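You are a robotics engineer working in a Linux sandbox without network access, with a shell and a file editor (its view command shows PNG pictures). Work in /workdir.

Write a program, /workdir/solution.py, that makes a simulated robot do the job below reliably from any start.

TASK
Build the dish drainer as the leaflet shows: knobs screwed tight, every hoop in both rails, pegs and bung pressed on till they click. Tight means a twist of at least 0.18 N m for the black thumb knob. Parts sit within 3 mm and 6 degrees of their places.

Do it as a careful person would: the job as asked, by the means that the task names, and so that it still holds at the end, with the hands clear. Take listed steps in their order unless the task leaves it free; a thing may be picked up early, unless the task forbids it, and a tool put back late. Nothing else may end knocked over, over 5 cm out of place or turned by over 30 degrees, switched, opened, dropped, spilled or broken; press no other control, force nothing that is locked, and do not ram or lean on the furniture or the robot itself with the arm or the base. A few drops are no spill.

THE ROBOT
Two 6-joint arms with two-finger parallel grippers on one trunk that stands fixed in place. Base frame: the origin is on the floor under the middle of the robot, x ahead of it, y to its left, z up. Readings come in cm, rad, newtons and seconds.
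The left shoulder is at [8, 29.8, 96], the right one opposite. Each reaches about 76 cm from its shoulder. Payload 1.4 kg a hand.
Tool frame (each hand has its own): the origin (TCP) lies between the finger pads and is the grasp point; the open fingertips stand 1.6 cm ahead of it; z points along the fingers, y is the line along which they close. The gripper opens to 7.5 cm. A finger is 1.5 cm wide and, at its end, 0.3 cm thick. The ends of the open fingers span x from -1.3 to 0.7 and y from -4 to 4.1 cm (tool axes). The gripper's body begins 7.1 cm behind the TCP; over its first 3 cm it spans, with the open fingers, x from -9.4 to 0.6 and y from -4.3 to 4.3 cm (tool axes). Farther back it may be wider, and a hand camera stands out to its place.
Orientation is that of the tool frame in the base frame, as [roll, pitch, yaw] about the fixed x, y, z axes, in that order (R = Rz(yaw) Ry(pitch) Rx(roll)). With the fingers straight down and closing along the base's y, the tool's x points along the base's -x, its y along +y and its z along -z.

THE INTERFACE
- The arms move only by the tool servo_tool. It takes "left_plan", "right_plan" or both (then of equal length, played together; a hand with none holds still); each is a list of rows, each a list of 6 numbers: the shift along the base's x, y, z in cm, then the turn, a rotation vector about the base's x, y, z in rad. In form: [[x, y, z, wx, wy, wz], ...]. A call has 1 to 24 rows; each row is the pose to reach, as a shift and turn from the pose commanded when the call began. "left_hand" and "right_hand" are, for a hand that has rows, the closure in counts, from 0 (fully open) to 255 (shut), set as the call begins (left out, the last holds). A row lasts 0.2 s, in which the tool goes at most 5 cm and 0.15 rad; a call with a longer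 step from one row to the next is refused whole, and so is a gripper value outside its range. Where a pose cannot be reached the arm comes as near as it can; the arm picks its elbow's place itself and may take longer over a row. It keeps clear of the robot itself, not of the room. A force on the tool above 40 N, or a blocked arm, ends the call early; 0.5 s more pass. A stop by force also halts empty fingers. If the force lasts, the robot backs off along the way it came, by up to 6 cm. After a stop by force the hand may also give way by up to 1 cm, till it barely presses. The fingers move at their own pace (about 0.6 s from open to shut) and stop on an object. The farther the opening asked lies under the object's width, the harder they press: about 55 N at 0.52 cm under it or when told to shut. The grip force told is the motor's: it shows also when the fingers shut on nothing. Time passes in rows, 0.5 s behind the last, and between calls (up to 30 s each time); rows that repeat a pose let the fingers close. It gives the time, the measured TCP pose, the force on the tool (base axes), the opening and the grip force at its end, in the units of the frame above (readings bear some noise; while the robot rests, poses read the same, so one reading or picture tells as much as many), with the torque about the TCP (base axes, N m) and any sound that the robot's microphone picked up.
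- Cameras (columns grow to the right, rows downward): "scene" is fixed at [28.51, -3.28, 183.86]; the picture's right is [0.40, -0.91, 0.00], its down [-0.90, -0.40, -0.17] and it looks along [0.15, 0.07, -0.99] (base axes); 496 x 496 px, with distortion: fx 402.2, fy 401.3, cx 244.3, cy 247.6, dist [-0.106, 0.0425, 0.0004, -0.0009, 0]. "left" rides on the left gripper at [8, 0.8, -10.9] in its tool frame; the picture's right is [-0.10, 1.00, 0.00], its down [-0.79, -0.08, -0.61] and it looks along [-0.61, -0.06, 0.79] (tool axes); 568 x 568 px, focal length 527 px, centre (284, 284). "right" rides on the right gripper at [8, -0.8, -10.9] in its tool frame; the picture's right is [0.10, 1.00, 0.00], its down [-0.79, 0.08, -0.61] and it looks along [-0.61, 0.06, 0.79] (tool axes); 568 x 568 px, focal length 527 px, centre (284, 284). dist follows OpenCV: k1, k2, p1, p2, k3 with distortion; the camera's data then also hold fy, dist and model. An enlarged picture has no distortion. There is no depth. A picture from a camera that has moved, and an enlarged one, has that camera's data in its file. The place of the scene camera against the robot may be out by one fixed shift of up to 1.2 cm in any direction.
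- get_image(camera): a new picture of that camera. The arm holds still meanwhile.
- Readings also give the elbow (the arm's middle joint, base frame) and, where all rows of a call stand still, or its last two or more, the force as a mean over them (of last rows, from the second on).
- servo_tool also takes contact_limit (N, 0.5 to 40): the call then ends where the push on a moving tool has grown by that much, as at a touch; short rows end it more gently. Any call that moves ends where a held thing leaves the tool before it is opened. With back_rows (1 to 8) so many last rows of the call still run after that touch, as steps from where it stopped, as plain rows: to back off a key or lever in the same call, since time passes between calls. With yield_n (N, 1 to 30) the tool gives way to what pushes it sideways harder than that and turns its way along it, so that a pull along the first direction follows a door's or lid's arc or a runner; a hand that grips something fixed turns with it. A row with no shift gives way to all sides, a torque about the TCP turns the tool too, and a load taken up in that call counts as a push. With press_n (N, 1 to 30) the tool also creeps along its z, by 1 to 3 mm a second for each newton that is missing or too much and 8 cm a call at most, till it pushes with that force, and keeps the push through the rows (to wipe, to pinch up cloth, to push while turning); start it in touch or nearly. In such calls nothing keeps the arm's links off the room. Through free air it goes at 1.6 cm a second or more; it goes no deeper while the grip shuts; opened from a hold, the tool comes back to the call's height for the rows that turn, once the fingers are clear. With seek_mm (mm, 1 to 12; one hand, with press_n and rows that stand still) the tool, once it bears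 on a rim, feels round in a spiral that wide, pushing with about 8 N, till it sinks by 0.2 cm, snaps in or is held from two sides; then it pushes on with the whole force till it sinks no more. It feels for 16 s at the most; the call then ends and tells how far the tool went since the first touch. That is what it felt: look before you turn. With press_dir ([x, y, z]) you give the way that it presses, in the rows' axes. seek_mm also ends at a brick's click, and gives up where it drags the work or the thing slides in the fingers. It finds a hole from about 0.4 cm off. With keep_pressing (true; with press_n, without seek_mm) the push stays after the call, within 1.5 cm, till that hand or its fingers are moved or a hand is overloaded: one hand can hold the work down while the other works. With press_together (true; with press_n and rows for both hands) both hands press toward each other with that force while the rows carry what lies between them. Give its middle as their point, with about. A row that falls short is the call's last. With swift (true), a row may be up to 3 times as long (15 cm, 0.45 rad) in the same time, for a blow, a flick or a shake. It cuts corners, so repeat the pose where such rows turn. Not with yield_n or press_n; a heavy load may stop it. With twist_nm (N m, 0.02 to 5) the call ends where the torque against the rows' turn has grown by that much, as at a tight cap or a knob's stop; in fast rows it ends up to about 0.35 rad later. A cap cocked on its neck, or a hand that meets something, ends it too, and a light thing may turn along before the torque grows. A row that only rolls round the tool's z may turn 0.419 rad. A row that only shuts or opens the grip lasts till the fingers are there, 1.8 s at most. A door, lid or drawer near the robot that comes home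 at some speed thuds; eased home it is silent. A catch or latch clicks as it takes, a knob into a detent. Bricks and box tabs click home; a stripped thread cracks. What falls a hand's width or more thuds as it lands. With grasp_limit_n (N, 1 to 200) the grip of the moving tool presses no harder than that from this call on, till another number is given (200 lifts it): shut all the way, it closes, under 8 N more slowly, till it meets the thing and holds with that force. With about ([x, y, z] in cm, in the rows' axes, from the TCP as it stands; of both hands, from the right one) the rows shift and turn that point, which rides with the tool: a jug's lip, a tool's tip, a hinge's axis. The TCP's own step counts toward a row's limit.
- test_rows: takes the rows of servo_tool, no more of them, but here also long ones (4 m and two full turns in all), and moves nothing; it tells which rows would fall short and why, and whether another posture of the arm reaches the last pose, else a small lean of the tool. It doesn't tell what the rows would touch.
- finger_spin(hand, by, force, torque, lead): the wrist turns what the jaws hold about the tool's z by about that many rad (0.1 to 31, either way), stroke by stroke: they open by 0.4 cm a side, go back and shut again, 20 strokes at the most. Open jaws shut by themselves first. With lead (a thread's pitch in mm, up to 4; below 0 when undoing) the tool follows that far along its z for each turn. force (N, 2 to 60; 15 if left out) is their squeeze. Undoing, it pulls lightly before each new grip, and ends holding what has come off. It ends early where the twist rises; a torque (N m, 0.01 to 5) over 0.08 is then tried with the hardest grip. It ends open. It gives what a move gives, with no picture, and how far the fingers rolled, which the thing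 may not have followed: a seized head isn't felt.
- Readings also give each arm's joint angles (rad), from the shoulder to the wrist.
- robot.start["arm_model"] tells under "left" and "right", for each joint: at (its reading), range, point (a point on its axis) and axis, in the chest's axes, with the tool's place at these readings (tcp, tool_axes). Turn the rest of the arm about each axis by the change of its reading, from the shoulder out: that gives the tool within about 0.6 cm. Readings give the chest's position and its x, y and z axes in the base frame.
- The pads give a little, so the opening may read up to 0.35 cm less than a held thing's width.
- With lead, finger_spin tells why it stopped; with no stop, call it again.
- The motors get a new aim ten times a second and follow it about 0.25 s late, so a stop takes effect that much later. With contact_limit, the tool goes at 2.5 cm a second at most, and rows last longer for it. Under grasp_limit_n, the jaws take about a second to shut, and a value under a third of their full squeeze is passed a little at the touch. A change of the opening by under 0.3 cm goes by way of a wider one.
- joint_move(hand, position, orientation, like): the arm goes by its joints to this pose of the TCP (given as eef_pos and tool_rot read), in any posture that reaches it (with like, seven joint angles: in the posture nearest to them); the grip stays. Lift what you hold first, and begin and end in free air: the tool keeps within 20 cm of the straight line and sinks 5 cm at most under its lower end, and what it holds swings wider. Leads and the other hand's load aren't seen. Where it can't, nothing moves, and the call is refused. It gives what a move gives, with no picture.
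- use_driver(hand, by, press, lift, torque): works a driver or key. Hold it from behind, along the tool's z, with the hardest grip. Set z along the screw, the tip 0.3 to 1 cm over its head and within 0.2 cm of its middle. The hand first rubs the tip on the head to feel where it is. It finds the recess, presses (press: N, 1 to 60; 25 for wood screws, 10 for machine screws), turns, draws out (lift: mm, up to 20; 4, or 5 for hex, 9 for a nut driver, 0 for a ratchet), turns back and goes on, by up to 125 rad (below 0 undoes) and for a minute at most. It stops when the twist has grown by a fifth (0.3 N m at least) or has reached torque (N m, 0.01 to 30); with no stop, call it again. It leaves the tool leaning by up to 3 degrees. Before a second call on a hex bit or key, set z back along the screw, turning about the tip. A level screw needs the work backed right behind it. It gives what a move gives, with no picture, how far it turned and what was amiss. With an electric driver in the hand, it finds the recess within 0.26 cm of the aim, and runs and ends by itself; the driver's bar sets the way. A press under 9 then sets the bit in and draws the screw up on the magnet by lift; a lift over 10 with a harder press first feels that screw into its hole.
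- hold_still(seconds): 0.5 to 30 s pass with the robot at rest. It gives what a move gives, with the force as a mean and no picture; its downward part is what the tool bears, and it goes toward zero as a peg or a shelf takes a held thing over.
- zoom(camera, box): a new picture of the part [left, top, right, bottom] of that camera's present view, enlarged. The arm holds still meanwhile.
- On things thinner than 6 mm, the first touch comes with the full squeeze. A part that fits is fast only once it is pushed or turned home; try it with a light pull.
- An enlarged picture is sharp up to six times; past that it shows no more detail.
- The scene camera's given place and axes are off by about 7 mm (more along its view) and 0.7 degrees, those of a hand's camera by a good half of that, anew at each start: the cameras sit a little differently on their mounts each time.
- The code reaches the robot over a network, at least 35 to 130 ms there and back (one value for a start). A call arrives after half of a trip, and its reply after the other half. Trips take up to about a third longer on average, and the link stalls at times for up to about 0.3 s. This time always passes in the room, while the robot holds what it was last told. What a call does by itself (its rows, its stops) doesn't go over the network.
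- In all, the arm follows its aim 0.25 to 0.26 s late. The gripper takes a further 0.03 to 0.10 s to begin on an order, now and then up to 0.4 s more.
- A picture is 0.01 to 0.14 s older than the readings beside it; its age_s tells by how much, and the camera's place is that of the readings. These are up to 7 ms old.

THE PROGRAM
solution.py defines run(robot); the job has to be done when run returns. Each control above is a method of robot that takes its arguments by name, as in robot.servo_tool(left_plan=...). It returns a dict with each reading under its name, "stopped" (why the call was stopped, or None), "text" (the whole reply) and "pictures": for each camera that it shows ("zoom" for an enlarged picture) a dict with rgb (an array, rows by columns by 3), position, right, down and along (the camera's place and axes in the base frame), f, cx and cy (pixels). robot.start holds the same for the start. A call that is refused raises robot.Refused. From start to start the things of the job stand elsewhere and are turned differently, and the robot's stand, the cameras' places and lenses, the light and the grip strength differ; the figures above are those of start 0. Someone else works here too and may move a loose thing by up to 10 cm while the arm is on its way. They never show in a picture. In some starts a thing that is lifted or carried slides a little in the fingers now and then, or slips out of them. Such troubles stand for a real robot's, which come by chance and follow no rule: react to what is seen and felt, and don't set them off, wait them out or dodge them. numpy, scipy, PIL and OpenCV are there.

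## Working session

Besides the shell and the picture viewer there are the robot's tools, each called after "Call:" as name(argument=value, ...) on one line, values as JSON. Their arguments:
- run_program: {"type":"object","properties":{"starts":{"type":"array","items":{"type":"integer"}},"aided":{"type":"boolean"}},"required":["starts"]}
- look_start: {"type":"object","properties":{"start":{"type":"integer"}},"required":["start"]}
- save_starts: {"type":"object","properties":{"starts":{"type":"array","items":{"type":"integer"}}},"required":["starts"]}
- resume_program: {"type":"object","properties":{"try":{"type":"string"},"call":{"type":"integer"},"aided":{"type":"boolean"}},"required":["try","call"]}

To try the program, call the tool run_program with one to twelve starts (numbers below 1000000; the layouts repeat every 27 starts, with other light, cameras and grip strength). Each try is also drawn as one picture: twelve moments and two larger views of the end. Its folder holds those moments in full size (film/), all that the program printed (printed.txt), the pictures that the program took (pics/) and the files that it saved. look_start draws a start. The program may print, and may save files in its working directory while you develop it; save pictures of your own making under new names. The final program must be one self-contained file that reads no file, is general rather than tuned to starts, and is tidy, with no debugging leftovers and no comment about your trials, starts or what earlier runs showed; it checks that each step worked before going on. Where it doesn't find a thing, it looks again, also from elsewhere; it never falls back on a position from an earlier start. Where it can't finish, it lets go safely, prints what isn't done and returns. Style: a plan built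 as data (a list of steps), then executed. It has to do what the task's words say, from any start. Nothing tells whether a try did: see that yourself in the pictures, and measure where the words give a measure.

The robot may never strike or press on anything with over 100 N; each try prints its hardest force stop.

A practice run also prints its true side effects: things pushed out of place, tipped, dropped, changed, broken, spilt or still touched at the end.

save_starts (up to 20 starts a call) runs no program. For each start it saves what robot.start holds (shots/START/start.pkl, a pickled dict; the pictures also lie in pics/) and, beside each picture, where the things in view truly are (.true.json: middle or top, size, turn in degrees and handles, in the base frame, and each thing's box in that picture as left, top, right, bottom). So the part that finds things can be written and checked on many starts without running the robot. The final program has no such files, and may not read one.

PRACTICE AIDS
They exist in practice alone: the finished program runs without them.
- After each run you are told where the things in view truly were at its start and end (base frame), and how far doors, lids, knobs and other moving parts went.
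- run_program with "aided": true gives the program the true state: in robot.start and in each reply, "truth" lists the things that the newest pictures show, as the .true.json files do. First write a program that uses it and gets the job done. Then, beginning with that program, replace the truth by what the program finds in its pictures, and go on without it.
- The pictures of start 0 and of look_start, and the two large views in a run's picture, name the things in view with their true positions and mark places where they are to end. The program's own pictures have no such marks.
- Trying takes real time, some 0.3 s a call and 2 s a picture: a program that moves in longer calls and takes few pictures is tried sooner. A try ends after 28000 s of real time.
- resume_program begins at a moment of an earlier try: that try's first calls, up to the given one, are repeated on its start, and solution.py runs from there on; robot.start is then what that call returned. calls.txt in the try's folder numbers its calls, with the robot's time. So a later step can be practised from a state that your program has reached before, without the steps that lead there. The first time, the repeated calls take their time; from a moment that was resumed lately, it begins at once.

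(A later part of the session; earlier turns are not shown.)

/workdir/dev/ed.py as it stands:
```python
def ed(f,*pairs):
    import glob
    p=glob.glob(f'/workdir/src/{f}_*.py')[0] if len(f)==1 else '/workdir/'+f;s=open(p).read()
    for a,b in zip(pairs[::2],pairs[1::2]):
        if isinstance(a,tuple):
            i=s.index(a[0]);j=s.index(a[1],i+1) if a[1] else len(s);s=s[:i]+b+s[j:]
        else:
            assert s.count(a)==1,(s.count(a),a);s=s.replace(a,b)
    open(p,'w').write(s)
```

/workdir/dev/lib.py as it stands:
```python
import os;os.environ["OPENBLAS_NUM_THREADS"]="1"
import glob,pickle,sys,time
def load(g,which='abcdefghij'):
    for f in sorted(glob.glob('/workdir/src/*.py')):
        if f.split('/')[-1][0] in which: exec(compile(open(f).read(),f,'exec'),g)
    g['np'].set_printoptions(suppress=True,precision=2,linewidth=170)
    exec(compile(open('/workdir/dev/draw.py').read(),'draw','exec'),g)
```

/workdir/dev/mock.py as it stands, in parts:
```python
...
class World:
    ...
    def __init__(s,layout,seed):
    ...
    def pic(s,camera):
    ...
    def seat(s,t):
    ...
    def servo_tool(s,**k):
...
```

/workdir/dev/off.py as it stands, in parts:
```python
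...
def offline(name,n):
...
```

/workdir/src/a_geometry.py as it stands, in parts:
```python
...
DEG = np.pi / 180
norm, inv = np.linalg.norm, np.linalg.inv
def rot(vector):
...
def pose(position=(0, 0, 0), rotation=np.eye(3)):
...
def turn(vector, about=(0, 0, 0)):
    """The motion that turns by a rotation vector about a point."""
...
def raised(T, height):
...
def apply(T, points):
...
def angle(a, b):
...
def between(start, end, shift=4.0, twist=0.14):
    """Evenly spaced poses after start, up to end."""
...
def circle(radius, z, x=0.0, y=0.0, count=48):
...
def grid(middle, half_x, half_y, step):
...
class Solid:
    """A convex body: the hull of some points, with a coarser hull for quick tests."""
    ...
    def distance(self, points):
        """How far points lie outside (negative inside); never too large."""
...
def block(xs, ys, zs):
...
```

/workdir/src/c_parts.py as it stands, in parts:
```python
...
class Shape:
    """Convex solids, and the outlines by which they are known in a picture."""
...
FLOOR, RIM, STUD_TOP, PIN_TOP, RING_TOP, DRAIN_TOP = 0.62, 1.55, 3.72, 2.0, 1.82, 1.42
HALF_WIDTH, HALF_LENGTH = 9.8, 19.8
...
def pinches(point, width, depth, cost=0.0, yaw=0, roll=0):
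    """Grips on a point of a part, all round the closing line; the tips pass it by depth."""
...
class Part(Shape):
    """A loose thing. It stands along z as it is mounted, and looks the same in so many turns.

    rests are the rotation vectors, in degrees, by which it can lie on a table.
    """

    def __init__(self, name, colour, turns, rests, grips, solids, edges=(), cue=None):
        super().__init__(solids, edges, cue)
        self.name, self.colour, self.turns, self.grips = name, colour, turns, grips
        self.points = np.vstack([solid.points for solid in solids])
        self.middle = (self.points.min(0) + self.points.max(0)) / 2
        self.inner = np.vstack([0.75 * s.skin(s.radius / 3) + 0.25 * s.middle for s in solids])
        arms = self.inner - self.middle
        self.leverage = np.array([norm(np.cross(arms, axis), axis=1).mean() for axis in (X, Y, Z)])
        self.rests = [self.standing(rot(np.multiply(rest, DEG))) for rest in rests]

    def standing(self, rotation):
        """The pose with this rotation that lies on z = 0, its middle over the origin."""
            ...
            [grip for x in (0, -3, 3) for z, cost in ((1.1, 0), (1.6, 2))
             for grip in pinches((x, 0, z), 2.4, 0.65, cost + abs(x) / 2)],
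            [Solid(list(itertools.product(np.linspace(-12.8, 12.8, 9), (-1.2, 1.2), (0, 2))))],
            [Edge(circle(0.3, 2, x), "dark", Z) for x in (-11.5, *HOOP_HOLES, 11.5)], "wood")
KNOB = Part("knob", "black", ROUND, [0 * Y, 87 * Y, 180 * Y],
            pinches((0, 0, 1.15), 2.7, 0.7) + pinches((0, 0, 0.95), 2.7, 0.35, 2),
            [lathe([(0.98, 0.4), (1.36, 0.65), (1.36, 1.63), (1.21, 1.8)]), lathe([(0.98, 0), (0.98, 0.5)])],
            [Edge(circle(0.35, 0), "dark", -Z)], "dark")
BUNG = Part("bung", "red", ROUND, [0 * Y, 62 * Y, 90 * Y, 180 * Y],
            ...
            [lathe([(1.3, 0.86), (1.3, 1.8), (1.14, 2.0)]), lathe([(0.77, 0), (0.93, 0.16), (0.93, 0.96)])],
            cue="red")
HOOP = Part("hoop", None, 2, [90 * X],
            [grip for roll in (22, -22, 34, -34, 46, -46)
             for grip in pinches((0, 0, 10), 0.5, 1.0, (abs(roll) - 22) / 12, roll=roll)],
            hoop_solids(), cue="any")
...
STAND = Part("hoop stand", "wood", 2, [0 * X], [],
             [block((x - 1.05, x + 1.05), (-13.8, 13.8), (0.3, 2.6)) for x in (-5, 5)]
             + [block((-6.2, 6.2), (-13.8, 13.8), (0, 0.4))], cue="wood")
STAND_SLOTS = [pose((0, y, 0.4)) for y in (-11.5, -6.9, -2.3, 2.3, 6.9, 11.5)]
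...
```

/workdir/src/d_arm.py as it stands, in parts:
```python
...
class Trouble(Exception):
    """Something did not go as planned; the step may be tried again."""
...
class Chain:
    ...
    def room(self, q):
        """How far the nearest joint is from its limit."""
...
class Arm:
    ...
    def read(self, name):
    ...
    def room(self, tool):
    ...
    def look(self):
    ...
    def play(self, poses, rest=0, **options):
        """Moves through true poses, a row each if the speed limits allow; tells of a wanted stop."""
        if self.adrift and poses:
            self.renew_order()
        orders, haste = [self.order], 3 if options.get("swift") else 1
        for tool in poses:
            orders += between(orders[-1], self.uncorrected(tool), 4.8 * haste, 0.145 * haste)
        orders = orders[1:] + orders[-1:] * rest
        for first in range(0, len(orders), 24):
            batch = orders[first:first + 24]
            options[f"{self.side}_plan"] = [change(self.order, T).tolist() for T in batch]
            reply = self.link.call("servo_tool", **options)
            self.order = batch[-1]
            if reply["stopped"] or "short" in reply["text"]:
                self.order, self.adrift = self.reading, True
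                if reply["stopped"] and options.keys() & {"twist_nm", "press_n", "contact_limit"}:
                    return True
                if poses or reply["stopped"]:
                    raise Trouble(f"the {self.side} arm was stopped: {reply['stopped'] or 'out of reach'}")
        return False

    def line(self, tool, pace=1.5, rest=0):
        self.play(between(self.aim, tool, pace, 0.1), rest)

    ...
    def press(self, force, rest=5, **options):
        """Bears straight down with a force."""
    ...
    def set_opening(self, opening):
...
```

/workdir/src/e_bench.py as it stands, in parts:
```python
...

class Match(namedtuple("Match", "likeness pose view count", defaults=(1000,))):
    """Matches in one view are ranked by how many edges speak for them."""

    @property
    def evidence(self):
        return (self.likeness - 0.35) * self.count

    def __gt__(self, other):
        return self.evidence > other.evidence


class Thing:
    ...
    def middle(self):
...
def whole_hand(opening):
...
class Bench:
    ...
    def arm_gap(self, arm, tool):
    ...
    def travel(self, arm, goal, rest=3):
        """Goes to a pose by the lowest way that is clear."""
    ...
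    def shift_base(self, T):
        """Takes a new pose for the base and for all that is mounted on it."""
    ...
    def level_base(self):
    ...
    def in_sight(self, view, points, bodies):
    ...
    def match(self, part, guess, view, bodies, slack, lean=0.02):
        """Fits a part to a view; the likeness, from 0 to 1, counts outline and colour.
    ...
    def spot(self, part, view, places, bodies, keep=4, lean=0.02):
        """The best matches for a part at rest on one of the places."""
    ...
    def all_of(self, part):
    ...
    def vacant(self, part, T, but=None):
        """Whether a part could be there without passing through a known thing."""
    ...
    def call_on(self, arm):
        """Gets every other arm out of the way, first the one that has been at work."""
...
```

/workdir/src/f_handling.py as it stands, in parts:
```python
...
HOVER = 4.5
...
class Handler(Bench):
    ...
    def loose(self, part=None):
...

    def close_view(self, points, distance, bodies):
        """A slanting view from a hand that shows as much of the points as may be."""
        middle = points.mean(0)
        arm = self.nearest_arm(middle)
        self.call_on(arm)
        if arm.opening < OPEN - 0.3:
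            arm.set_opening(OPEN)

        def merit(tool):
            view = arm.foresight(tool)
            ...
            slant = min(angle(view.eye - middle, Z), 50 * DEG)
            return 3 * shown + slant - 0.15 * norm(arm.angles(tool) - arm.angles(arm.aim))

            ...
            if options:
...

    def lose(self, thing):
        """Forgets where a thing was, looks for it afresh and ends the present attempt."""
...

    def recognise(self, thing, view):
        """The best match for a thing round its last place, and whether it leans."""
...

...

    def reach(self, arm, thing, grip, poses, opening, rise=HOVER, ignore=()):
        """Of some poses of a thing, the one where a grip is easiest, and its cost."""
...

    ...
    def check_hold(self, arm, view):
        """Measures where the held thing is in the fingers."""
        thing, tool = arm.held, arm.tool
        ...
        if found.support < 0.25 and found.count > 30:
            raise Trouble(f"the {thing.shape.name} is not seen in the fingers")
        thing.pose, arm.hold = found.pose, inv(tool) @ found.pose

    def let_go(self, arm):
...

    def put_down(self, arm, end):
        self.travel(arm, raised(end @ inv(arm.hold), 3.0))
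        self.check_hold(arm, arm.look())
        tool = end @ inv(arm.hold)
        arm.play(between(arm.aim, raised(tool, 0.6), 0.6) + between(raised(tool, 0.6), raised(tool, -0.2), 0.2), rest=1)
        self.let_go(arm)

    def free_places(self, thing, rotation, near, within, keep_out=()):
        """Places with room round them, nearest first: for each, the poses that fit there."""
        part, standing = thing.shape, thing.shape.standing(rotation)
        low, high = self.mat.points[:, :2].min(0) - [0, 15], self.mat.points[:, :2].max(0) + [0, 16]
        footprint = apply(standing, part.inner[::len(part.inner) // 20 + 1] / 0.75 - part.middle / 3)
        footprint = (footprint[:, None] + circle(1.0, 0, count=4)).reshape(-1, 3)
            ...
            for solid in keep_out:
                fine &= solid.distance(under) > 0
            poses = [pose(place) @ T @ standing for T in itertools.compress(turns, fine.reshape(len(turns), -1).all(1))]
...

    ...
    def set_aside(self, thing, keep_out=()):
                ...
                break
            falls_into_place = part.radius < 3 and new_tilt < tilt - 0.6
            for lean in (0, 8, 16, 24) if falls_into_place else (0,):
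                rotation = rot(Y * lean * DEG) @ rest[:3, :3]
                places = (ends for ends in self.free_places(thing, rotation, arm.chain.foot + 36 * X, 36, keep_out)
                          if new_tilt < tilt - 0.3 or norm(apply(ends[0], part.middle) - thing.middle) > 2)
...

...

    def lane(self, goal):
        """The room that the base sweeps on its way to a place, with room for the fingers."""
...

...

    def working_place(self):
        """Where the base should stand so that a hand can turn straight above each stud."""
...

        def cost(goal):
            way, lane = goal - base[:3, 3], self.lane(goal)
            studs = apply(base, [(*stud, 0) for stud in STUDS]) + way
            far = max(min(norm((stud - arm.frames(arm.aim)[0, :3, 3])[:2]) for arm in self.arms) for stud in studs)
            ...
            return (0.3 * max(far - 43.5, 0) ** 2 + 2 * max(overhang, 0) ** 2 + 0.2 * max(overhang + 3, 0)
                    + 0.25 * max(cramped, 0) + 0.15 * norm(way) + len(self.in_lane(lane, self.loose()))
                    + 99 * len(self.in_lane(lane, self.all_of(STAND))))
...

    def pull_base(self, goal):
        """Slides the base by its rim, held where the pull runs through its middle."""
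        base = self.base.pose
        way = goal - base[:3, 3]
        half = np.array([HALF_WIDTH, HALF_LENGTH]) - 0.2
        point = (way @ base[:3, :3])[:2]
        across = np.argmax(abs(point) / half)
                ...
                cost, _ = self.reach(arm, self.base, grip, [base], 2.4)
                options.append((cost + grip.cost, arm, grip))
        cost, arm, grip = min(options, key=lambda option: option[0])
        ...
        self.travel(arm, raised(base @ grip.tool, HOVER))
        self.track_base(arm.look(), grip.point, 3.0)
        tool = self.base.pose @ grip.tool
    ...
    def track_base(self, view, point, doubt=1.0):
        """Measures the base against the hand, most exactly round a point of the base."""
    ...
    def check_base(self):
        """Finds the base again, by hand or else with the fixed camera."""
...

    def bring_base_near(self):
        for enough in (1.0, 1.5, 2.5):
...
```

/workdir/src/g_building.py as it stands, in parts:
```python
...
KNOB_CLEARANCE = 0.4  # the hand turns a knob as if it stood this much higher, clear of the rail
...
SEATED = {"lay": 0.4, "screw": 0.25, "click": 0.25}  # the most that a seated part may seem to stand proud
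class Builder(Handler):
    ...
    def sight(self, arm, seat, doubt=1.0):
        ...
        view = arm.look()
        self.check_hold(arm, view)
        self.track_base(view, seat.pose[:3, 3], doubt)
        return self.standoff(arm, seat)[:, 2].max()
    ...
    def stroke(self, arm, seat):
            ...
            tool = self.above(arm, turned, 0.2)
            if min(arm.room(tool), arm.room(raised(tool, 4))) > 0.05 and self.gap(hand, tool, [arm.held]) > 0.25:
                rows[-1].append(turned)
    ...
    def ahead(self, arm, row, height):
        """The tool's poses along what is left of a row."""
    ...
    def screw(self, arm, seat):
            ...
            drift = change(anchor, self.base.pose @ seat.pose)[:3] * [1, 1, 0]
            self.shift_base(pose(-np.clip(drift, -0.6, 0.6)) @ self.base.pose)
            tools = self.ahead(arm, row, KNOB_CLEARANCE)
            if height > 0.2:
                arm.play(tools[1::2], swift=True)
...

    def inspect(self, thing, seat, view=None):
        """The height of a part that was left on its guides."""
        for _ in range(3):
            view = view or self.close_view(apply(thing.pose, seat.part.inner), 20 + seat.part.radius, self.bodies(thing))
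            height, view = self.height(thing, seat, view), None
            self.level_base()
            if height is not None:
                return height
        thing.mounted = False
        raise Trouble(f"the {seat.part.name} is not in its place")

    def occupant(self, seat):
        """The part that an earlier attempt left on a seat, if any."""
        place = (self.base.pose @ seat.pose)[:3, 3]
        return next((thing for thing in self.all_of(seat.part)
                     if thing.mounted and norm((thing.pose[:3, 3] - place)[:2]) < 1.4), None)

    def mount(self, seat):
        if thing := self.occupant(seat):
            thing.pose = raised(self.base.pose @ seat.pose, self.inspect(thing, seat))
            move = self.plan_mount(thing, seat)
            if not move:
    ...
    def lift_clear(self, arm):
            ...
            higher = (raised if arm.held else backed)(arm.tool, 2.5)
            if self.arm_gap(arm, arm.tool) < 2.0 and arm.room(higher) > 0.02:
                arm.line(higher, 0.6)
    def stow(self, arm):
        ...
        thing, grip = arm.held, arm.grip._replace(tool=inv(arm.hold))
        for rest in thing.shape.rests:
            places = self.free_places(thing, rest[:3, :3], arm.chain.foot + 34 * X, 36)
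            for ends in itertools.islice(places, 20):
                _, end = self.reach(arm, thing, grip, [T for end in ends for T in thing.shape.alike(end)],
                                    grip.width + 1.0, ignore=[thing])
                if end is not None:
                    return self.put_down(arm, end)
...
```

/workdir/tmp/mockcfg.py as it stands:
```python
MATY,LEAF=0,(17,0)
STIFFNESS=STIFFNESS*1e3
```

View /workdir/runs/027_start0/film.png

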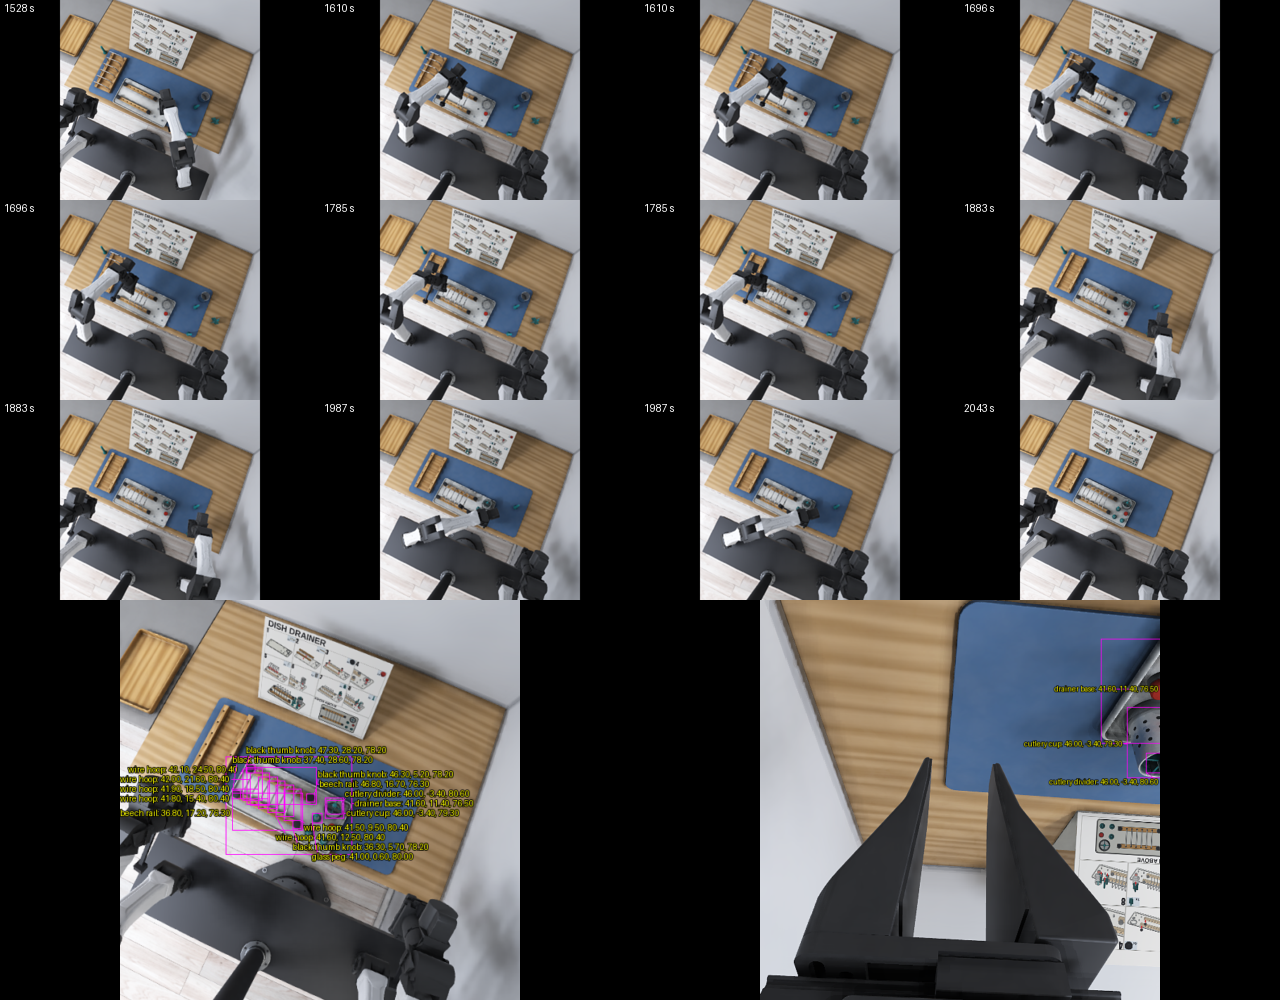

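```bash
cd /workdir && python - <<'E'
exec(open('dev/ed.py').read())
ed('c','''    rests are the rotation vectors, in degrees, by which it can lie on a table.
''','''    rests are the rotation vectors, in degrees, by which it can lie on a table, and
    leans those from which it settles upright when it is let go.
''','def __init__(self, name, colour, turns, rests, grips, solids, edges=(), cue=None):','def __init__(self, name, colour, turns, rests, grips, solids, edges=(), cue=None, leans=()):',
'''for rest in rests]
''','''for rest in rests]
        self.leans = [rot(lean * DEG) for lean in leans]
''',
'''cost + abs(x) / 2)],
''','''cost + abs(x) / 2)]
            + [grip for x in (0, -3, 3) for grip in pinches((x, -0.7, 1), 2.0, 0.45, 2, roll=90)],
''',
'''11.5)], "wood")''','''11.5)], "wood",
            [-36 * X, -40 * X, -44 * X])''',
'''"dark", -Z)], "dark")''','''"dark", -Z)], "dark", [8 * Y, 16 * Y, 24 * Y])''',
'cue="red")','cue="red", leans=[8 * Y, 16 * Y, 24 * Y])')
ed('f','''    def close_view(self, points, distance, bodies):
        """A slanting view from a hand that shows as much of the points as may be."""''',
'''    def close_view(self, points, distance, bodies, unlike=None):
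        """A slanting view from a hand that shows the most of the points, unlike another view."""''',
'''            return 3 * shown + slant - 0.15''','''            apart = min(angle(view.eye - middle, unlike.eye - middle), 60 * DEG) if unlike else 0
            return 3 * shown + slant + 2 * apart - 0.15''',
('    def recognise','    def reach'),'''    def readings(self, thing, view):
        """Matches for a thing round its last place: lying flat, and leaning on something."""
        part, bodies = thing.shape, self.bodies(thing)
        flat = self.spot(part, view, grid(thing.middle, 2.4, 2.4, 0.3), bodies)
        best = max(flat, default=Match(0.0, thing.pose, view))
        leaning = [self.match(part, thing.pose, view, bodies, 0.3, 0.15)]
        if max(best, *leaning).likeness < 0.75 or not best.upright:
            upright = max((found for found in flat if found.upright), default=best)
            guesses = [thing.pose, best.pose] + [upright.pose] * (upright is not best)
            for guess, axis in itertools.product(guesses, circle(1, 0, count=6)):
                tilt = turn(axis * min(0.55 / part.leverage[0], 0.45), apply(guess, part.middle))
                leaning.append(self.match(part, tilt @ guess, view, bodies, 0.3, 0.2))
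        leaning = [self.match(part, found.pose, view, bodies, 0.1, 0.1) for found in sorted(leaning)[-6:]]
        matches = flat + [found._replace(leaning=True) for found in leaning]
        best = max(matches)
        if best.likeness < (0.8 if part.colour else 0.5):
            elsewhere = [found for found in self.spot(part, view, grid(thing.middle, 12, 12, 0.5), bodies, 6, 0.1)
                         if found.likeness > best.likeness + 0.05 and found.evidence > 0.7 * best.evidence
                         and self.vacant(part, found.pose, thing)]
            if elsewhere:
                return [max(elsewhere)]
        return matches

    def cross_check(self, thing, firsts, seconds):
        """Of the readings in two views, the way of lying that fits both best."""
        part, bodies = thing.shape, self.bodies(thing)

        def seen_like(found, anchor):
            shift = apply(anchor.pose, part.middle) - apply(found.pose, part.middle)
            again = self.match(part, pose(shift) @ found.pose, anchor.view, bodies, 0.35, 0.02 + 0.05 * found.leaning)
            return again._replace(leaning=found.leaning)

        pairs = []
        for found in sorted(firsts)[-10:] + sorted(seconds)[-10:]:
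            first = seen_like(seen_like(found, max(seconds)), max(firsts))
            pairs.append((first, seen_like(first, max(seconds))))
        return max(pairs, key=lambda pair: pair[0].evidence + pair[1].evidence)[1]

    def examine(self, thing):
        """Finds out just how a thing lies; unless it plainly stands upright, from two sides."""
        part, view, earlier = thing.shape, None, None
        for _ in range(4):
            before = thing.middle
            view = self.close_view(apply(thing.pose, part.inner), 20 + 1.2 * part.radius, self.bodies(thing), view)
            matches = self.readings(thing, view)
            found = max(matches)
            if found.likeness < 0.4:
                continue
            moved = norm(apply(found.pose, part.middle) - before) > 2.4
            if earlier and not moved:
                found = self.cross_check(thing, earlier, matches)
            thing.pose, thing.leaning = found.pose, found.leaning
            if not moved and (earlier or found.upright and found.likeness > 0.6):
                return
            earlier = matches
        self.lose(thing)

    def track(self, thing, view, slack):
        """Follows a thing as the hand comes nearer."""
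        if thing.mounted:
            self.track_base(view, apply(inv(self.base.pose), thing.pose[:3, 3]))
        lean, bodies = slack / 2 if thing.leaning else 0.015, self.bodies(thing)
        found = self.match(thing.shape, thing.pose, view, bodies, slack, lean)
        if found.likeness < 0.6:
            rough = self.match(thing.shape, thing.pose, view, bodies, 3 * slack, lean)
            other = self.match(thing.shape, rough.pose, view, bodies, slack, lean)
            if other.likeness > found.likeness + 0.1:
                found = other
        if found.likeness > 0.25:
            thing.pose = found.pose
        elif self.in_sight(view, apply(thing.pose, thing.shape.inner), bodies).mean() > 0.3 and not thing.mounted:
            raise Trouble(f"the {thing.shape.name} has moved")

''',
('    def put_down','    def free_places'),'''    def put_down(self, arm, end):
        """Sets the held thing down by sight or, if it is not seen, by touch."""
        self.travel(arm, raised(end @ inv(arm.hold), 3.0))
        if self.check_hold(arm, arm.look()):
            tool = end @ inv(arm.hold)
            near = raised(tool, 0.6)
            arm.play(between(arm.aim, near, 0.6) + between(near, raised(tool, -0.15), 0.2), rest=1)
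        else:
            arm.press(3, rest=15)
        self.let_go(arm)

''',
'"""Measures where the held thing is in the fingers."""','"""Measures where the held thing is in the fingers; tells whether it was seen."""',
'''            raise Trouble(f"the {thing.shape.name} is not seen in the fingers")
        thing.pose, arm.hold = found.pose, inv(tool) @ found.pose
''','''            return False
        thing.pose, arm.hold = found.pose, inv(tool) @ found.pose
        return True
''',
'fine &= solid.distance(under) > 0','fine &= solid.distance(footprints + place) > 0',
('            falls_into_place','                places = (ends for'),'''            for rotation in [rest[:3, :3]] + part.leans * (new_tilt < 0.1 < tilt - 0.5):
''',
('    def lane(self','    def working_place'),'''    def lane(self, shape, T, way):
        """The room that a shape sweeps on its way, with some to spare."""
        points = apply(T, shape.corners)
        points = points[ConvexHull(points).vertices, None] + np.r_[circle(2.2, -1, count=8), circle(2.2, 20, count=8)]
        return Solid(np.r_[points, points + way].reshape(-1, 3))

    def in_lane(self, lane, things):
        return [thing for thing in things if lane.distance(apply(thing.pose, thing.shape.points)).min() < 0]

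''',
'''            way, lane = goal - base[:3, 3], self.lane(goal)
''','''            way = goal - base[:3, 3]
            lane = self.lane(FOOTPRINT, base, way)
''',
'0.15 * norm(way) + len','0.15 * norm(way) + min(norm(way), 0.7) + len',
('    def pull_base','        half = np.array'),'''    def rim_grip(self, way):
        """The arm and the grip for sliding the base, where the pull runs through its middle."""
        base = self.base.pose
''',
('                options.append((cost + grip.cost, arm, grip))','        self.track_base(arm.look(), grip.point'),'''                if cost < np.inf and arm.room(pose(way) @ base @ grip.tool) > 0.1:
                    lane = self.lane(whole_hand(2.4), base @ grip.tool, way)
                    options.append((cost + grip.cost + 3 * len(self.in_lane(lane, self.loose())), arm, grip, lane))
        if not options:
            raise Trouble("the rim of the base is out of reach")
        return min(options, key=lambda option: option[0])[1:]

    def pull_base(self, arm, grip, way):
        self.call_on(arm)
        arm.set_opening(2.4)
        self.travel(arm, raised(self.base.pose @ grip.tool, HOVER))
''',
('    def bring_base_near',None),'''    def clear_way(self, way):
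        """Sets aside what the base or the hand would run into; returns the arm and its grip."""
        lanes = [self.lane(FOOTPRINT, self.base.pose, way)]
        for _ in range(20):
            blocking = self.in_lane(lanes[0], self.loose())
            if not blocking:
                arm, grip, lane = self.rim_grip(way)
                lanes[1:] = [lane]
                blocking = self.in_lane(lane, self.loose())
                if not blocking:
                    return arm, grip
            thing = max(blocking, key=lambda thing: thing.shape.radius)
            self.examine(thing)
            if any(self.in_lane(lane, [thing]) for lane in lanes):
                self.shift(thing, lanes)
        raise Trouble("the way of the base cannot be cleared")

    def bring_base_near(self):
        for _ in range(3):
            way = self.working_place() - self.base.pose[:3, 3]
            if norm(way) < 1.2:
                return
            self.pull_base(*self.clear_way(way), way)
            self.check_base()


''','PROBE = ','FOOTPRINT = Shape([block((-HALF_WIDTH, HALF_WIDTH), (-HALF_LENGTH, HALF_LENGTH), (-1, RIM))])\nPROBE = ')
ed('e','"likeness pose view count", defaults=(1000,))','"likeness pose view count leaning", defaults=(1000, False))',
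'''        return (self.likeness - 0.35) * self.count

''','''        return (self.likeness - 0.35 - 0.06 * self.leaning) * self.count

    @property
    def upright(self):
        return self.pose[2, 2] > 0.99

    def __lt__(self, other):
        return self.evidence < other.evidence

''')
ed('g','''        self.check_hold(arm, view)
''','''        if not self.check_hold(arm, view) and not arm.held.mounted:
            raise Trouble(f"the {seat.part.name} is not seen in the fingers")
''',
'''            self.shift_base(pose(-np.clip(drift, -0.6, 0.6)) @ self.base.pose)
            tools = self.ahead(arm, row, KNOB_CLEARANCE)
''','''            tools = [pose(-np.clip(drift, -0.4, 0.4)) @ tool for tool in self.ahead(arm, row, KNOB_CLEARANCE)]
''',
'arm.room(raised(tool, 4))) > 0.05','arm.room(raised(tool, 4))) > 0.06',
('    def inspect','    def occupant'),'''    def inspect(self, thing, seat, view=None):
        """The height of a part that was left on its guides; a doubtful one is seen from more sides."""
        heights = []
        for k in range(3):
            if k or not view:
                points = apply(thing.pose, seat.part.inner)
                view = self.close_view(points, 20 + seat.part.radius, self.bodies(thing), view)
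            height = self.height(thing, seat, view)
            self.level_base()
            if height is not None:
                heights.append(height)
                if height < SEATED[seat.fasten] or len(heights) > 1:
                    break
        if not heights:
            thing.mounted = False
            raise Trouble(f"the {seat.part.name} is not in its place")
        return heights[-1]

''',
'''            thing.pose = raised(self.base.pose @ seat.pose, self.inspect(thing, seat))
''','''            height = self.inspect(thing, seat)
            thing.pose = raised(self.base.pose @ seat.pose, height)
''',
'''            if self.arm_gap(arm, arm.tool) < 2.0 and''','''            if arm is self.at_work and self.arm_gap(arm, arm.tool) < 2.0 and''',
'''        for rest in thing.shape.rests:
            places = self.free_places(thing, rest[:3, :3], arm.chain.foot + 34 * X, 36)
''','''        for rest in thing.shape.rests:
            places = self.free_places(thing, rest[:3, :3], arm.chain.foot + 34 * X, 36)
            if thing.shape is HOOP:
                slots = [self.all_of(STAND)[0].pose @ slot for slot in STAND_SLOTS]
                places = itertools.chain(([slot] for slot in slots if self.vacant(HOOP, slot, thing)), places)
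''')
E
sed -n 1,148p dev/mock.py | cut -c1-220
```

```text
# python dev/mock.py layout[:seed] ...   offline check of the planning logic with oracle vision
import os;os.environ["OPENBLAS_NUM_THREADS"]="1"
import sys,glob,pickle,json,time
MOCK=True
for f in sorted(glob.glob('/workdir/src/*.py')): exec(compile(open(f).read(),f,'exec'))
cv2.setNumThreads(1)
W=None
def fit(shape,guess,views,spread,bodies=(),frame=None):
    key=BASE if isinstance(shape,Assembly) else shape
    sp=np.array(spread,float);best=None
    for t in W.things+W.fixed:
        if t.shape is key:
            mid=getattr(key,'middle',np.zeros(3))
            if norm(apply(t.pose,mid)-apply(guess,mid))>3*sp[:3].max()+.25: continue
            if getattr(key,'turns',0)==ROUND: T=pose(t.pose[:3,3],rot(swing(guess[:3,2],t.pose[:3,2]))@guess[:3,:3])
            else: T=min(key.alike(t.pose) if isinstance(key,Part) else [t.pose],key=lambda T:norm(change(T,guess)[3:]))
            if norm(change(T,guess)[3:])<(3*sp[3:].max()+2)*DEG and angle(T[:3,2],guess[:3,2])<(3*sp[3:5].max()+3+(0 if abs(T[2,2])>.9 else 3*sp[5]))*DEG: best=T
    if best is None: return Fit(guess,np.eye(6),.1,50)
    n=len(shape.visible_edges(best,views[0],bodies)[0])
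    return Fit(best,np.eye(6),.85 if n>=12 else 0,n)
def search(shape,view,stances,places,slack,keep=4):
    key=BASE if isinstance(shape,Assembly) else shape
    return [t.pose for t in W.things+W.fixed if t.shape is key and norm((places-apply(t.pose,getattr(key,'middle',np.zeros(3))))[:,:2],axis=1).min()<1.5 and abs(angle(t.pose[:3,2],Z)-angle(stances[0][:3,2],Z))<.5][:keep]
View.has_colour=lambda s,n,p:s.shows(p,0)
View.whitening=lambda s,p:np.ones(3)
Bench.calibrate=lambda s,a:None
class World:
    class Refused(Exception): pass
    def __init__(s,layout,seed):
        rng=s.rng=np.random.default_rng(seed*100+layout)
        s.start=pickle.load(open(f'/workdir/shots/{layout}/start.pkl','rb'));s.t=0;s.hits={}
        T=json.load(open(f'/workdir/shots/{layout}/pics/000_scene.true.json'))['things']
        b=s.b=Handler(s);c=T[0]['centre']
        b.base=Thing(BASE,pose((*c[:2],74.7),rot(Z*(T[0]['yaw']+90)*DEG)));b.things=s.things=[b.base];b.table=74.
        mat=pose((c[0]-6,c[1]+MATY,74.7));b.mat=Solid(apply(mat,MAT.solids[0].points))
        s.fixed=[Thing(MAT,mat),Thing(LEAFLET,pose((c[0]+LEAF[0],c[1]+LEAF[1],74)))]
        b.furniture['leaflet']=Solid(apply(s.fixed[1].pose,LEAFLET.solids[0].points))
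        st=Thing(STAND,pose((c[0]-5.7,c[1]+31,74.7),rot(Z*90*DEG)));s.things+=[st]+[Thing(HOOP,st.pose@k) for k in STAND_SLOTS]
        N={'beech rail':RAIL,'cutlery cup':CUP,'cutlery divider':DIVIDER,'black thumb knob':KNOB,'glass peg':PEG}
        for t in T[1:]:
            p=N.get(t['name'])
            if not p: continue
            tilt=t['tilt'];yaw=t['yaw'] if p is RAIL else rng.uniform(0,360)
            if 5<tilt<40 and p is not RAIL:
                d=(np.array(t['centre'])-mat[:3,3])[:2];k=np.argmax(abs(d)-[18.1,41.1]);yaw=[0,90][k]+180*(d[k]<0)
            R=rot(Z*yaw*DEG)@(p.rests[1][:3,:3] if p is DIVIDER and tilt>60 else rot((X if p is RAIL else Y)*tilt*DEG))
            P=pose((*t['centre'][:2],0))@p.standing(R);s.things.append(Thing(p,raised(P,-b.floor_gap(p,P))))
        for p in(PEG,PEG,BUNG):
            while 1:
                at=np.array([c[0]+rng.uniform(-26,17),c[1]+rng.uniform(-52,-15),0]);k=0 if rng.random()<.7 else rng.integers(1,len(p.rests))
                P=pose(b.on_ground(at[None])[0],rot(Z*rng.uniform(0,7)))@p.rests[k]
                if b.gap(p,P)>2.2 and abs(b.floor_gap(p,P))<.01 and P[2,3]-p.rests[k][2,3]<75: s.things.append(Thing(p,P));break
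        s.A={a.side:a for a in b.arms};s.open={k:7.5 for k in s.A};s.held={k:None for k in s.A}
    def pic(s,camera):
        p=dict(s.start['pictures'][camera])
        if camera!='scene':
            C=s.A[camera].order@s.A[camera].given_mount;p.update(position=C[:3,3],right=C[:3,0],down=C[:3,1],along=C[:3,2])
        return p
    def get_image(s,camera): s.t+=1;return dict(text='',stopped=None,pictures={camera:s.pic(camera)})
    def zoom(s,camera,box):
        p=s.pic(camera);k=len(p['rgb'])/(box[2]-box[0]);p.update(f=p['f']*k,cx=(p['cx']-box[0])*k,cy=(p['cy']-box[1])*k);s.t+=1
        return dict(text='',stopped=None,pictures={'zoom':p})
    def seat(s,t):
        for S in SEATS:
            if S.part is t.shape:
                r=inv(s.b.base.pose@S.pose)@t.pose
                if norm(r[:2,3])<.4 and r[2,3]<S.entry+.5: return S,r[2,3]
        return None,0
    def servo_tool(s,**k):
        r=dict(text='',stopped=None,heard='');tq=0
        for side,a in s.A.items():
            rows=k.get(side+'_plan')
            if not rows: continue
            assert 1<=len(rows)<=24
            s.t+=.2*len(rows)+.7;h=k.get(side+'_hand')
            if h is not None:
                want=7.5*(1-h/255);H=s.held[side]
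                if H and want>s.open[side]:
                    t=H[0];s.held[side]=None;S,z=s.seat(t)
                    if S:
                        t.mounted=True
                        if t.shape is KNOB: t.h=getattr(t,'h',.58)
                        t.pose=raised(t.pose,max(getattr(t,'h',0),0)-z)
                    elif t.shape is not BASE:
                        up=t.pose[2,:3];p=t.shape
                        best=min((A for rest in p.rests for A in p.alike(rest)),key=lambda A:angle(A[2,:3],up))
                        P=turn(swing(t.pose[:3,:3]@best[2,:3],Z),t.middle)@t.pose;g=s.b.floor_gap(p,P);t.pose=raised(P,-g)
                        if abs(g)>.7: say('MOCK drop',p.name,g)
                if not s.held[side]:
                    for t in s.things if want<s.open[side] else []:
                        if norm(t.pose[:3,3]-a.order[:3,3])>t.shape.radius+2: continue
                        L=np.array([(0,y,z) for y in np.arange(-s.open[side]/2,s.open[side]/2,.02) for z in np.arange(-.5,1.6,.1)]);Q=apply(inv(t.pose)@a.order,L)
                        ins=np.min([q.distance(Q) for q in t.shape.solids],0)<0
                        if ins.any() and np.ptp(L[ins,1])>want: want=np.ptp(L[ins,1])-.03;s.held[side]=(t,inv(a.order)@t.pose)
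                    s.open[side]=want
            o=a.order;prev=np.zeros(6);lim=3 if k.get('swift') else 1
            for row in rows:
                row=np.array(row);T=changed(o,row);d=change(a.order,T)
                assert norm(d[:3])<=5*lim and norm(d[3:])<=.15*lim+1e-6
                q=a.chain.angles(T)
                if norm(change(a.chain.tool(q),T))>.1 or a.chain.room(q)<0: r['text']='falls short';break
                a.order=T;H=s.held[side]
                if H:
                    t=H[0]
                    if t.shape is BASE: s.b.shift_base(T@H[1]);s.b.level_base()
                    elif t.mounted and t.shape is KNOB:
                        t.h+=d[5]/2/np.pi*.1;tq=.09+max(-t.h,0)*20*np.pi*.6
                        if tq>.09+k.get('twist_nm',9): r['stopped']='twist';break
                    else: t.pose=T@H[1]
                if norm(d)>1e-3:
                    hand=whole_hand(round(s.open[side],1));ig=[H[0]] if H else []
                    g=min(s.b.gap(hand,T,ig,.3),s.b.floor_gap(hand,T)+.25,s.b.gap(WRIST_MOTORS,a.chain.frames(q)[3],ig,.3))
                    if g<0 and not(H and H[0].shape is BASE): say('MOCK HIT',side,round(g,2),T[:3,3]);s.hits[_D['calls']]=g
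            if 'press_n' in k and s.held[side]:
                t=s.held[side][0];S,z=s.seat(t)
                if S:
                    a.order=raised(a.order,-z);t.pose=raised(t.pose,-z)
                    if S.fasten=='click': r['heard']='snap'
        for side,a in s.A.items():
            r.update({side+'_'+n:v for n,v in dict(eef_pos=a.order[:3,3],tool_rot=Rotation.from_matrix(a.order[:3,:3]).as_euler('xyz'),gripper_width=s.open[side],grasp_force=50*bool(s.held[side] or s.open[side]<.1),torqu
        return dict(r,time_s=s.t)
def _survey(b,near=None):
    b.furniture.pop('unseen',None);b.call_on(None)
    for t in W.things[1:]:
        if not any(u.shape is t.shape and norm(u.middle-t.middle)<1.5 for u in b.things[1:]): b.things.append(Thing(t.shape,t.pose))
MATY,LEAF=0,(21,0)
exec(open('/workdir/tmp/mockcfg.py').read())
if not os.environ.get('SURVEY'): Bench.survey=_survey;PLAN[2]=PLAN[2]._replace(action=_survey)
if not os.environ.get('SCREW'):
    def _screw(b,arm,seat):
        say('ROW',len(b.stroke(arm,seat)));W.rows.append(len(b.stroke(arm,seat)));W.held[arm.side][0].h=0
    Builder.screw=_screw
def one(a):
    global W
    lay,seed=(list(map(int,a.split(':')))+[0])[:2]
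    d=f'/workdir/tmp/mock/{lay}_{seed}';os.makedirs(d,exist_ok=True);os.chdir(d)
    exec(open('/workdir/dev/harness.py').read(),globals());W=World(lay,seed);W.rows=[];t=time.time()
    say('THINGS',*[_fmt(t) for t in W.things if t.shape in(PEG,BUNG)])
    import io,contextlib,traceback;o=io.StringIO()
    with contextlib.redirect_stdout(o):
        try: _run(W)
        except Exception: traceback.print_exc(file=o,limit=-3)
    _o=open('/workdir/dev/off.py').read();exec(_o[_o.index('def plot'):],globals());plot(W.b,path=d+'/end.png')
    log=open('log.txt').read();L=o.getvalue().strip().split('\n');L=[l[:110].split(',')[0] for i,l in enumerate(L) if l not in L[:i]]
    print(a,f"sim {W.t:.0f} cpu {time.time()-t:.0f} puts {log.count('PUT_DOWN')} hits {list(W.hits)[:5]} base {W.b.base.pose[:2,3]} rows {W.rows}",' | '.join(L),flush=True)
if __name__=='__main__':
    from multiprocessing import Pool
    Pool(2,maxtasksperchild=1).map(one,sys.argv[1:],1)
```

```bash
cd /workdir && python - <<'E'
exec(open('dev/ed.py').read())
ed('dev/mock.py','    def servo_tool(s,**k):','    def joint_move(s,**k): return s.servo_tool()\n    def servo_tool(s,**k):',
"        return dict(r,time_s=s.t)","        return dict(r,time_s=s.t,**{k+'_joint angles':[0]*7 for k in s.A})")
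E
cat > dev/t_two.py <<'E'
exec(open('/workdir/dev/off.py').read())
import time
b,R=offline('024_start10',282)
t=min(b.loose(KNOB),key=lambda t:-t.middle[1]);T0=t.pose
M={}
for n in (84,86,90,94,87,91):
    t.pose=T0;t0=time.time();M[n]=b.readings(t,R.pic(n));print(n,round(time.time()-t0,1),[(round(m.likeness,2),m.count,m.pose[:3,2].round(1).tolist()) for m in sorted(M[n])[-3:]])
for a,c in itertools.combinations(M,2):
    t0=time.time();m=b.cross_check(t,M[a],M[c]);print(a,c,round(angle(M[a][0].view.eye-t.middle,M[c][0].view.eye-t.middle)/DEG),m.pose[:3,2].round(2),round(m.likeness,2),apply(m.pose,KNOB.middle).round(1),round(time.time()-t0,1))
E
python dev/t_two.py; timeout 550 python dev/mock.py 6 11 4 0 3 10 2>&1 | tail
```

```text
84 0.5 [(np.float64(0.74), 48, [-0.3, 0.3, 0.9]), (np.float64(0.82), 46, [-0.4, 0.1, 0.9]), (np.float64(0.87), 46, [-0.4, 0.0, 0.9])]
86 0.5 [(np.float64(0.73), 49, [-0.3, 0.2, 0.9]), (np.float64(0.76), 48, [-0.4, 0.0, 0.9]), (np.float64(0.77), 48, [-0.4, 0.0, 0.9])]
90 0.5 [(np.float64(0.77), 48, [-0.4, 0.0, 0.9]), (np.float64(0.76), 50, [-0.4, 0.1, 0.9]), (np.float64(0.8), 48, [-0.4, 0.0, 0.9])]
94 0.6 [(np.float64(0.72), 47, [-0.3, 0.1, 0.9]), (np.float64(0.7), 50, [-0.2, 0.2, 1.0]), (np.float64(0.76), 47, [-0.4, 0.0, 0.9])]
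87 0.5 [(np.float64(0.62), 55, [0.0, -0.6, 0.8]), (np.float64(0.69), 47, [-0.2, 0.0, 1.0]), (np.float64(0.69), 47, [-0.3, -0.2, 0.9])]
91 0.5 [(np.float64(0.68), 56, [0.4, -0.4, 0.8]), (np.float64(0.73), 48, [-0.2, -0.0, 1.0]), (np.float64(0.68), 48, [-0.0, 0.0, 1.0])]
84 86 10 [-0.4   0.03  0.91] 0.82 [28.4 24.  74.8] 0.9
84 90 6 [-0.41  0.03  0.91] 0.81 [28.3 24.1 74.8] 0.9
84 94 17 [-0.39  0.02  0.92] 0.8 [28.4 24.  74.8] 0.9
84 87 57 [-0.38 -0.06  0.93] 0.7 [28.8 24.7 74.1] 1.0
84 91 53 [-0.38 -0.02  0.92] 0.71 [28.6 24.5 74.1] 1.0
86 90 10 [-0.39  0.02  0.92] 0.82 [28.3 24.1 74.9] 0.9
86 94 7 [-0.39  0.02  0.92] 0.8 [28.3 23.9 74.8] 0.9
86 87 54 [-0.39 -0.02  0.92] 0.73 [28.8 24.6 74.1] 1.0
86 91 47 [-0.35 -0.03  0.94] 0.71 [28.6 24.5 74.1] 1.0
90 94 16 [-0.39  0.02  0.92] 0.8 [28.3 23.9 74.8] 1.0
90 87 51 [-0.36 -0.06  0.93] 0.7 [28.8 24.7 74.1] 1.0
90 91 47 [-0.34 -0.03  0.94] 0.72 [28.6 24.5 74.1] 1.0
94 87 53 [-0.37  0.01  0.93] 0.7 [28.8 24.6 74.1] 1.0
94 91 44 [-0.25 -0.02  0.97] 0.73 [28.6 24.5 74.2] 1.0
87 91 14 [-0.21  0.    0.98] 0.73 [28.6 24.5 74.3] 1.0
6 sim 15 cpu 4 puts 0 hits [] base [52. -4.] rows [] Traceback (most recent call last): |   File "/workdir/src/f_handling.py" |     if self.set_aside(thing |        ~~~~~~~~~~~~~~^^^^^^^^^^^^^^^^^ |   File "<string>" |   File "/workdir/src/f_handling.py" |     for rotation in [rest[:3 |                                      ~~~~~~~~~~~^~~~~~~~~~~~~~~~~~~~~~~~~~~~~~~ | TypeError: can't multiply sequence by non-int of type 'numpy.bool'
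11 sim 14 cpu 4 puts 0 hits [] base [52.  6.] rows [] Traceback (most recent call last): |   File "/workdir/src/f_handling.py" |     if self.set_aside(thing |        ~~~~~~~~~~~~~~^^^^^^^^^^^^^^^^^ |   File "<string>" |   File "/workdir/src/f_handling.py" |     for rotation in [rest[:3 |                                      ~~~~~~~~~~~^~~~~~~~~~~~~~~~~~~~~~~~~~~~~~~ | TypeError: can't multiply sequence by non-int of type 'numpy.bool'
0 sim 14 cpu 3 puts 0 hits [] base [57. 11.] rows [] Traceback (most recent call last): |   File "/workdir/src/f_handling.py" |     if self.set_aside(thing |        ~~~~~~~~~~~~~~^^^^^^^^^^^^^^^^^ |   File "<string>" |   File "/workdir/src/f_handling.py" |     for rotation in [rest[:3 |                                      ~~~~~~~~~~~^~~~~~~~~~~~~~~~~~~~~~~~~~~~~~~ | TypeError: can't multiply sequence by non-int of type 'numpy.bool'
4 sim 14 cpu 4 puts 0 hits [] base [52.2  6.2] rows [] Traceback (most recent call last): |   File "/workdir/src/f_handling.py" |     if self.set_aside(thing |        ~~~~~~~~~~~~~~^^^^^^^^^^^^^^^^^ |   File "<string>" |   File "/workdir/src/f_handling.py" |     for rotation in [rest[:3 |                                      ~~~~~~~~~~~^~~~~~~~~~~~~~~~~~~~~~~~~~~~~~~ | TypeError: can't multiply sequence by non-int of type 'numpy.bool'
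3 sim 14 cpu 3 puts 0 hits [] base [57. 11.] rows [] Traceback (most recent call last): |   File "/workdir/src/f_handling.py" |     if self.set_aside(thing |        ~~~~~~~~~~~~~~^^^^^^^^^^^^^^^^^ |   File "<string>" |   File "/workdir/src/f_handling.py" |     for rotation in [rest[:3 |                                      ~~~~~~~~~~~^~~~~~~~~~~~~~~~~~~~~~~~~~~~~~~ | TypeError: can't multiply sequence by non-int of type 'numpy.bool'
10 sim 15 cpu 4 puts 0 hits [] base [52. 11.] rows [] Traceback (most recent call last): |   File "/workdir/src/f_handling.py" |     if self.set_aside(thing |        ~~~~~~~~~~~~~~^^^^^^^^^^^^^^^^^ |   File "<string>" |   File "/workdir/src/f_handling.py" |     for rotation in [rest[:3 |                                      ~~~~~~~~~~~^~~~~~~~~~~~~~~~~~~~~~~~~~~~~~~ | TypeError: can't multiply sequence by non-int of type 'numpy.bool'
```

```bash
cd /workdir && python - <<'E'
exec(open('dev/ed.py').read())
ed('f','part.leans * (new_tilt < 0.1 < tilt - 0.5):','(part.leans if new_tilt < 0.1 < tilt - 0.5 else []):')
E
timeout 550 python dev/mock.py 6 11 4 0 2>&1 | tail | cut -c1-400
```

```text
6 sim 1168 cpu 33 puts 8 hits [] base [41. -7.] rows [29, 30, 30, 30] The dish drainer is built.
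4 sim 1276 cpu 44 puts 11 hits [170, 176] base [39.2 -2.8] rows [30, 30, 30, 30] The dish drainer is built.
11 sim 1227 cpu 145 puts 34 hits [] base [37.  1.] rows [30] mount knob 2: the knob cannot be gripped as it has to be | Not done: mount knob 2
0 sim 1691 cpu 128 puts 34 hits [185, 186, 222, 223, 258] base [39. 13.] rows [16] mount knob 2: the knob cannot be gripped as it has to be | Not done: mount knob 2
```

```bash
cd /workdir && grep -v fit# tmp/mock/0_0/log.txt | sed -n '/knob 1/,$p' | grep -v -E "LET_GO|->|sight|ready" | tr -s ' ' | cut -c1-170 | head -40
```

```text
[134 p34 268s] ===== mount knob 1
[134 p34 268s] EXAMINE knob@[ 34. -15.4 74.7] T0
[138 p35 278s] GRASP knob@[ 34. -15.4 74.7] T0 move(left c=6.3 g=0.00 z0=[-0. -0. -1.] to [44. 30. 77.32] x1=[-0. 1. -0.])
[155 p39 317s] enter True [-0. 0. 0.3] hold [ 0. 0. -0. 0. 0. 0.] F [0 0 0] 0 
[155 p39 317s] ROW 16
[158 p40 321s] INSPECT knob@[44. 30. 79.12] T0 v40
[158 p40 321s] ===== mount knob 2
[158 p40 321s] EXAMINE knob@[ 44.8 -13.2 74.7] T0
[161 p41 330s] SET_ASIDE knob@[ 44.8 -13.2 74.7] T0 
[161 p41 330s] GRASP knob@[ 44.8 -13.2 74.7] T0 move(right c=2.9 g=0.25 z0=[ 0.11 0.06 -0.99] to [ 48. -27. 74.7] x1=[-0.96 -0.26 -0.13])
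[169 p43 345s] PUT_DOWN right [ 48. -27. 74.7]
[174 p44 355s] EXAMINE knob@[ 38.8 -19.2 74.7] T0
[177 p45 361s] SET_ASIDE knob@[ 38.8 -19.2 74.7] T0 
[177 p45 361s] GRASP knob@[ 38.8 -19.2 74.7] T0 move(right c=3.6 g=0.50 z0=[ 0.06 -0.25 -0.97] to [ 36. -33. 74.] x1=[0.25 0.93 0.26])
[185 p47 378s] PUT_DOWN right [ 36. -33. 74.]
[185 p47 378s] MOCK HIT right -0.02 [ 35.93 -24.44 79.72]
[185 p47 378s] MOCK HIT right -0.12 [ 35.67 -24.78 79.6 ]
[185 p47 378s] MOCK HIT right -0.27 [ 35.43 -25.07 79.49]
[185 p47 378s] MOCK HIT right -0.29 [ 35.19 -25.37 79.37]
[185 p47 378s] MOCK HIT right -0.35 [ 34.97 -25.61 79.27]
[185 p47 378s] MOCK HIT right -0.45 [ 34.76 -25.86 79.17]
[185 p47 378s] MOCK HIT right -0.53 [ 34.57 -26.07 79.09]
[185 p47 378s] MOCK HIT right -0.63 [ 34.38 -26.28 79. ]
[185 p47 378s] MOCK HIT right -0.71 [ 34.24 -26.46 78.92]
[185 p47 378s] MOCK HIT right -0.79 [ 34.09 -26.64 78.85]
[185 p47 378s] MOCK HIT right -0.84 [ 33.97 -26.81 78.78]
[185 p47 378s] MOCK HIT right -0.83 [ 33.86 -26.97 78.72]
[185 p47 378s] MOCK HIT right -0.76 [ 33.79 -27.11 78.67]
[186 p47 384s] MOCK HIT right -0.77 [ 33.72 -27.26 78.63]
[186 p47 384s] MOCK HIT right -0.66 [ 33.69 -27.41 78.59]
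[186 p47 384s] MOCK HIT right -0.43 [ 33.66 -27.55 78.56]
[186 p47 384s] MOCK HIT right -0.17 [ 33.67 -27.7 78.54]
[186 p47 384s] MOCK HIT right -0.69 [ 33.69 -27.86 78.52]
[186 p47 384s] MOCK HIT right -0.65 [ 33.73 -28.02 78.51]
[186 p47 384s] MOCK HIT right -0.6 [ 33.78 -28.18 78.5 ]
[186 p47 384s] MOCK HIT right -0.51 [ 33.86 -28.37 78.51]
[186 p47 384s] MOCK HIT right -0.17 [ 33.95 -28.56 78.51]
[186 p47 384s] MOCK HIT right -0.44 [ 34.06 -28.77 78.53]
[186 p47 384s] MOCK HIT right -0.38 [ 34.17 -28.98 78.54]
[186 p47 384s] MOCK HIT right -0.27 [ 34.3 -29.23 78.57]
```

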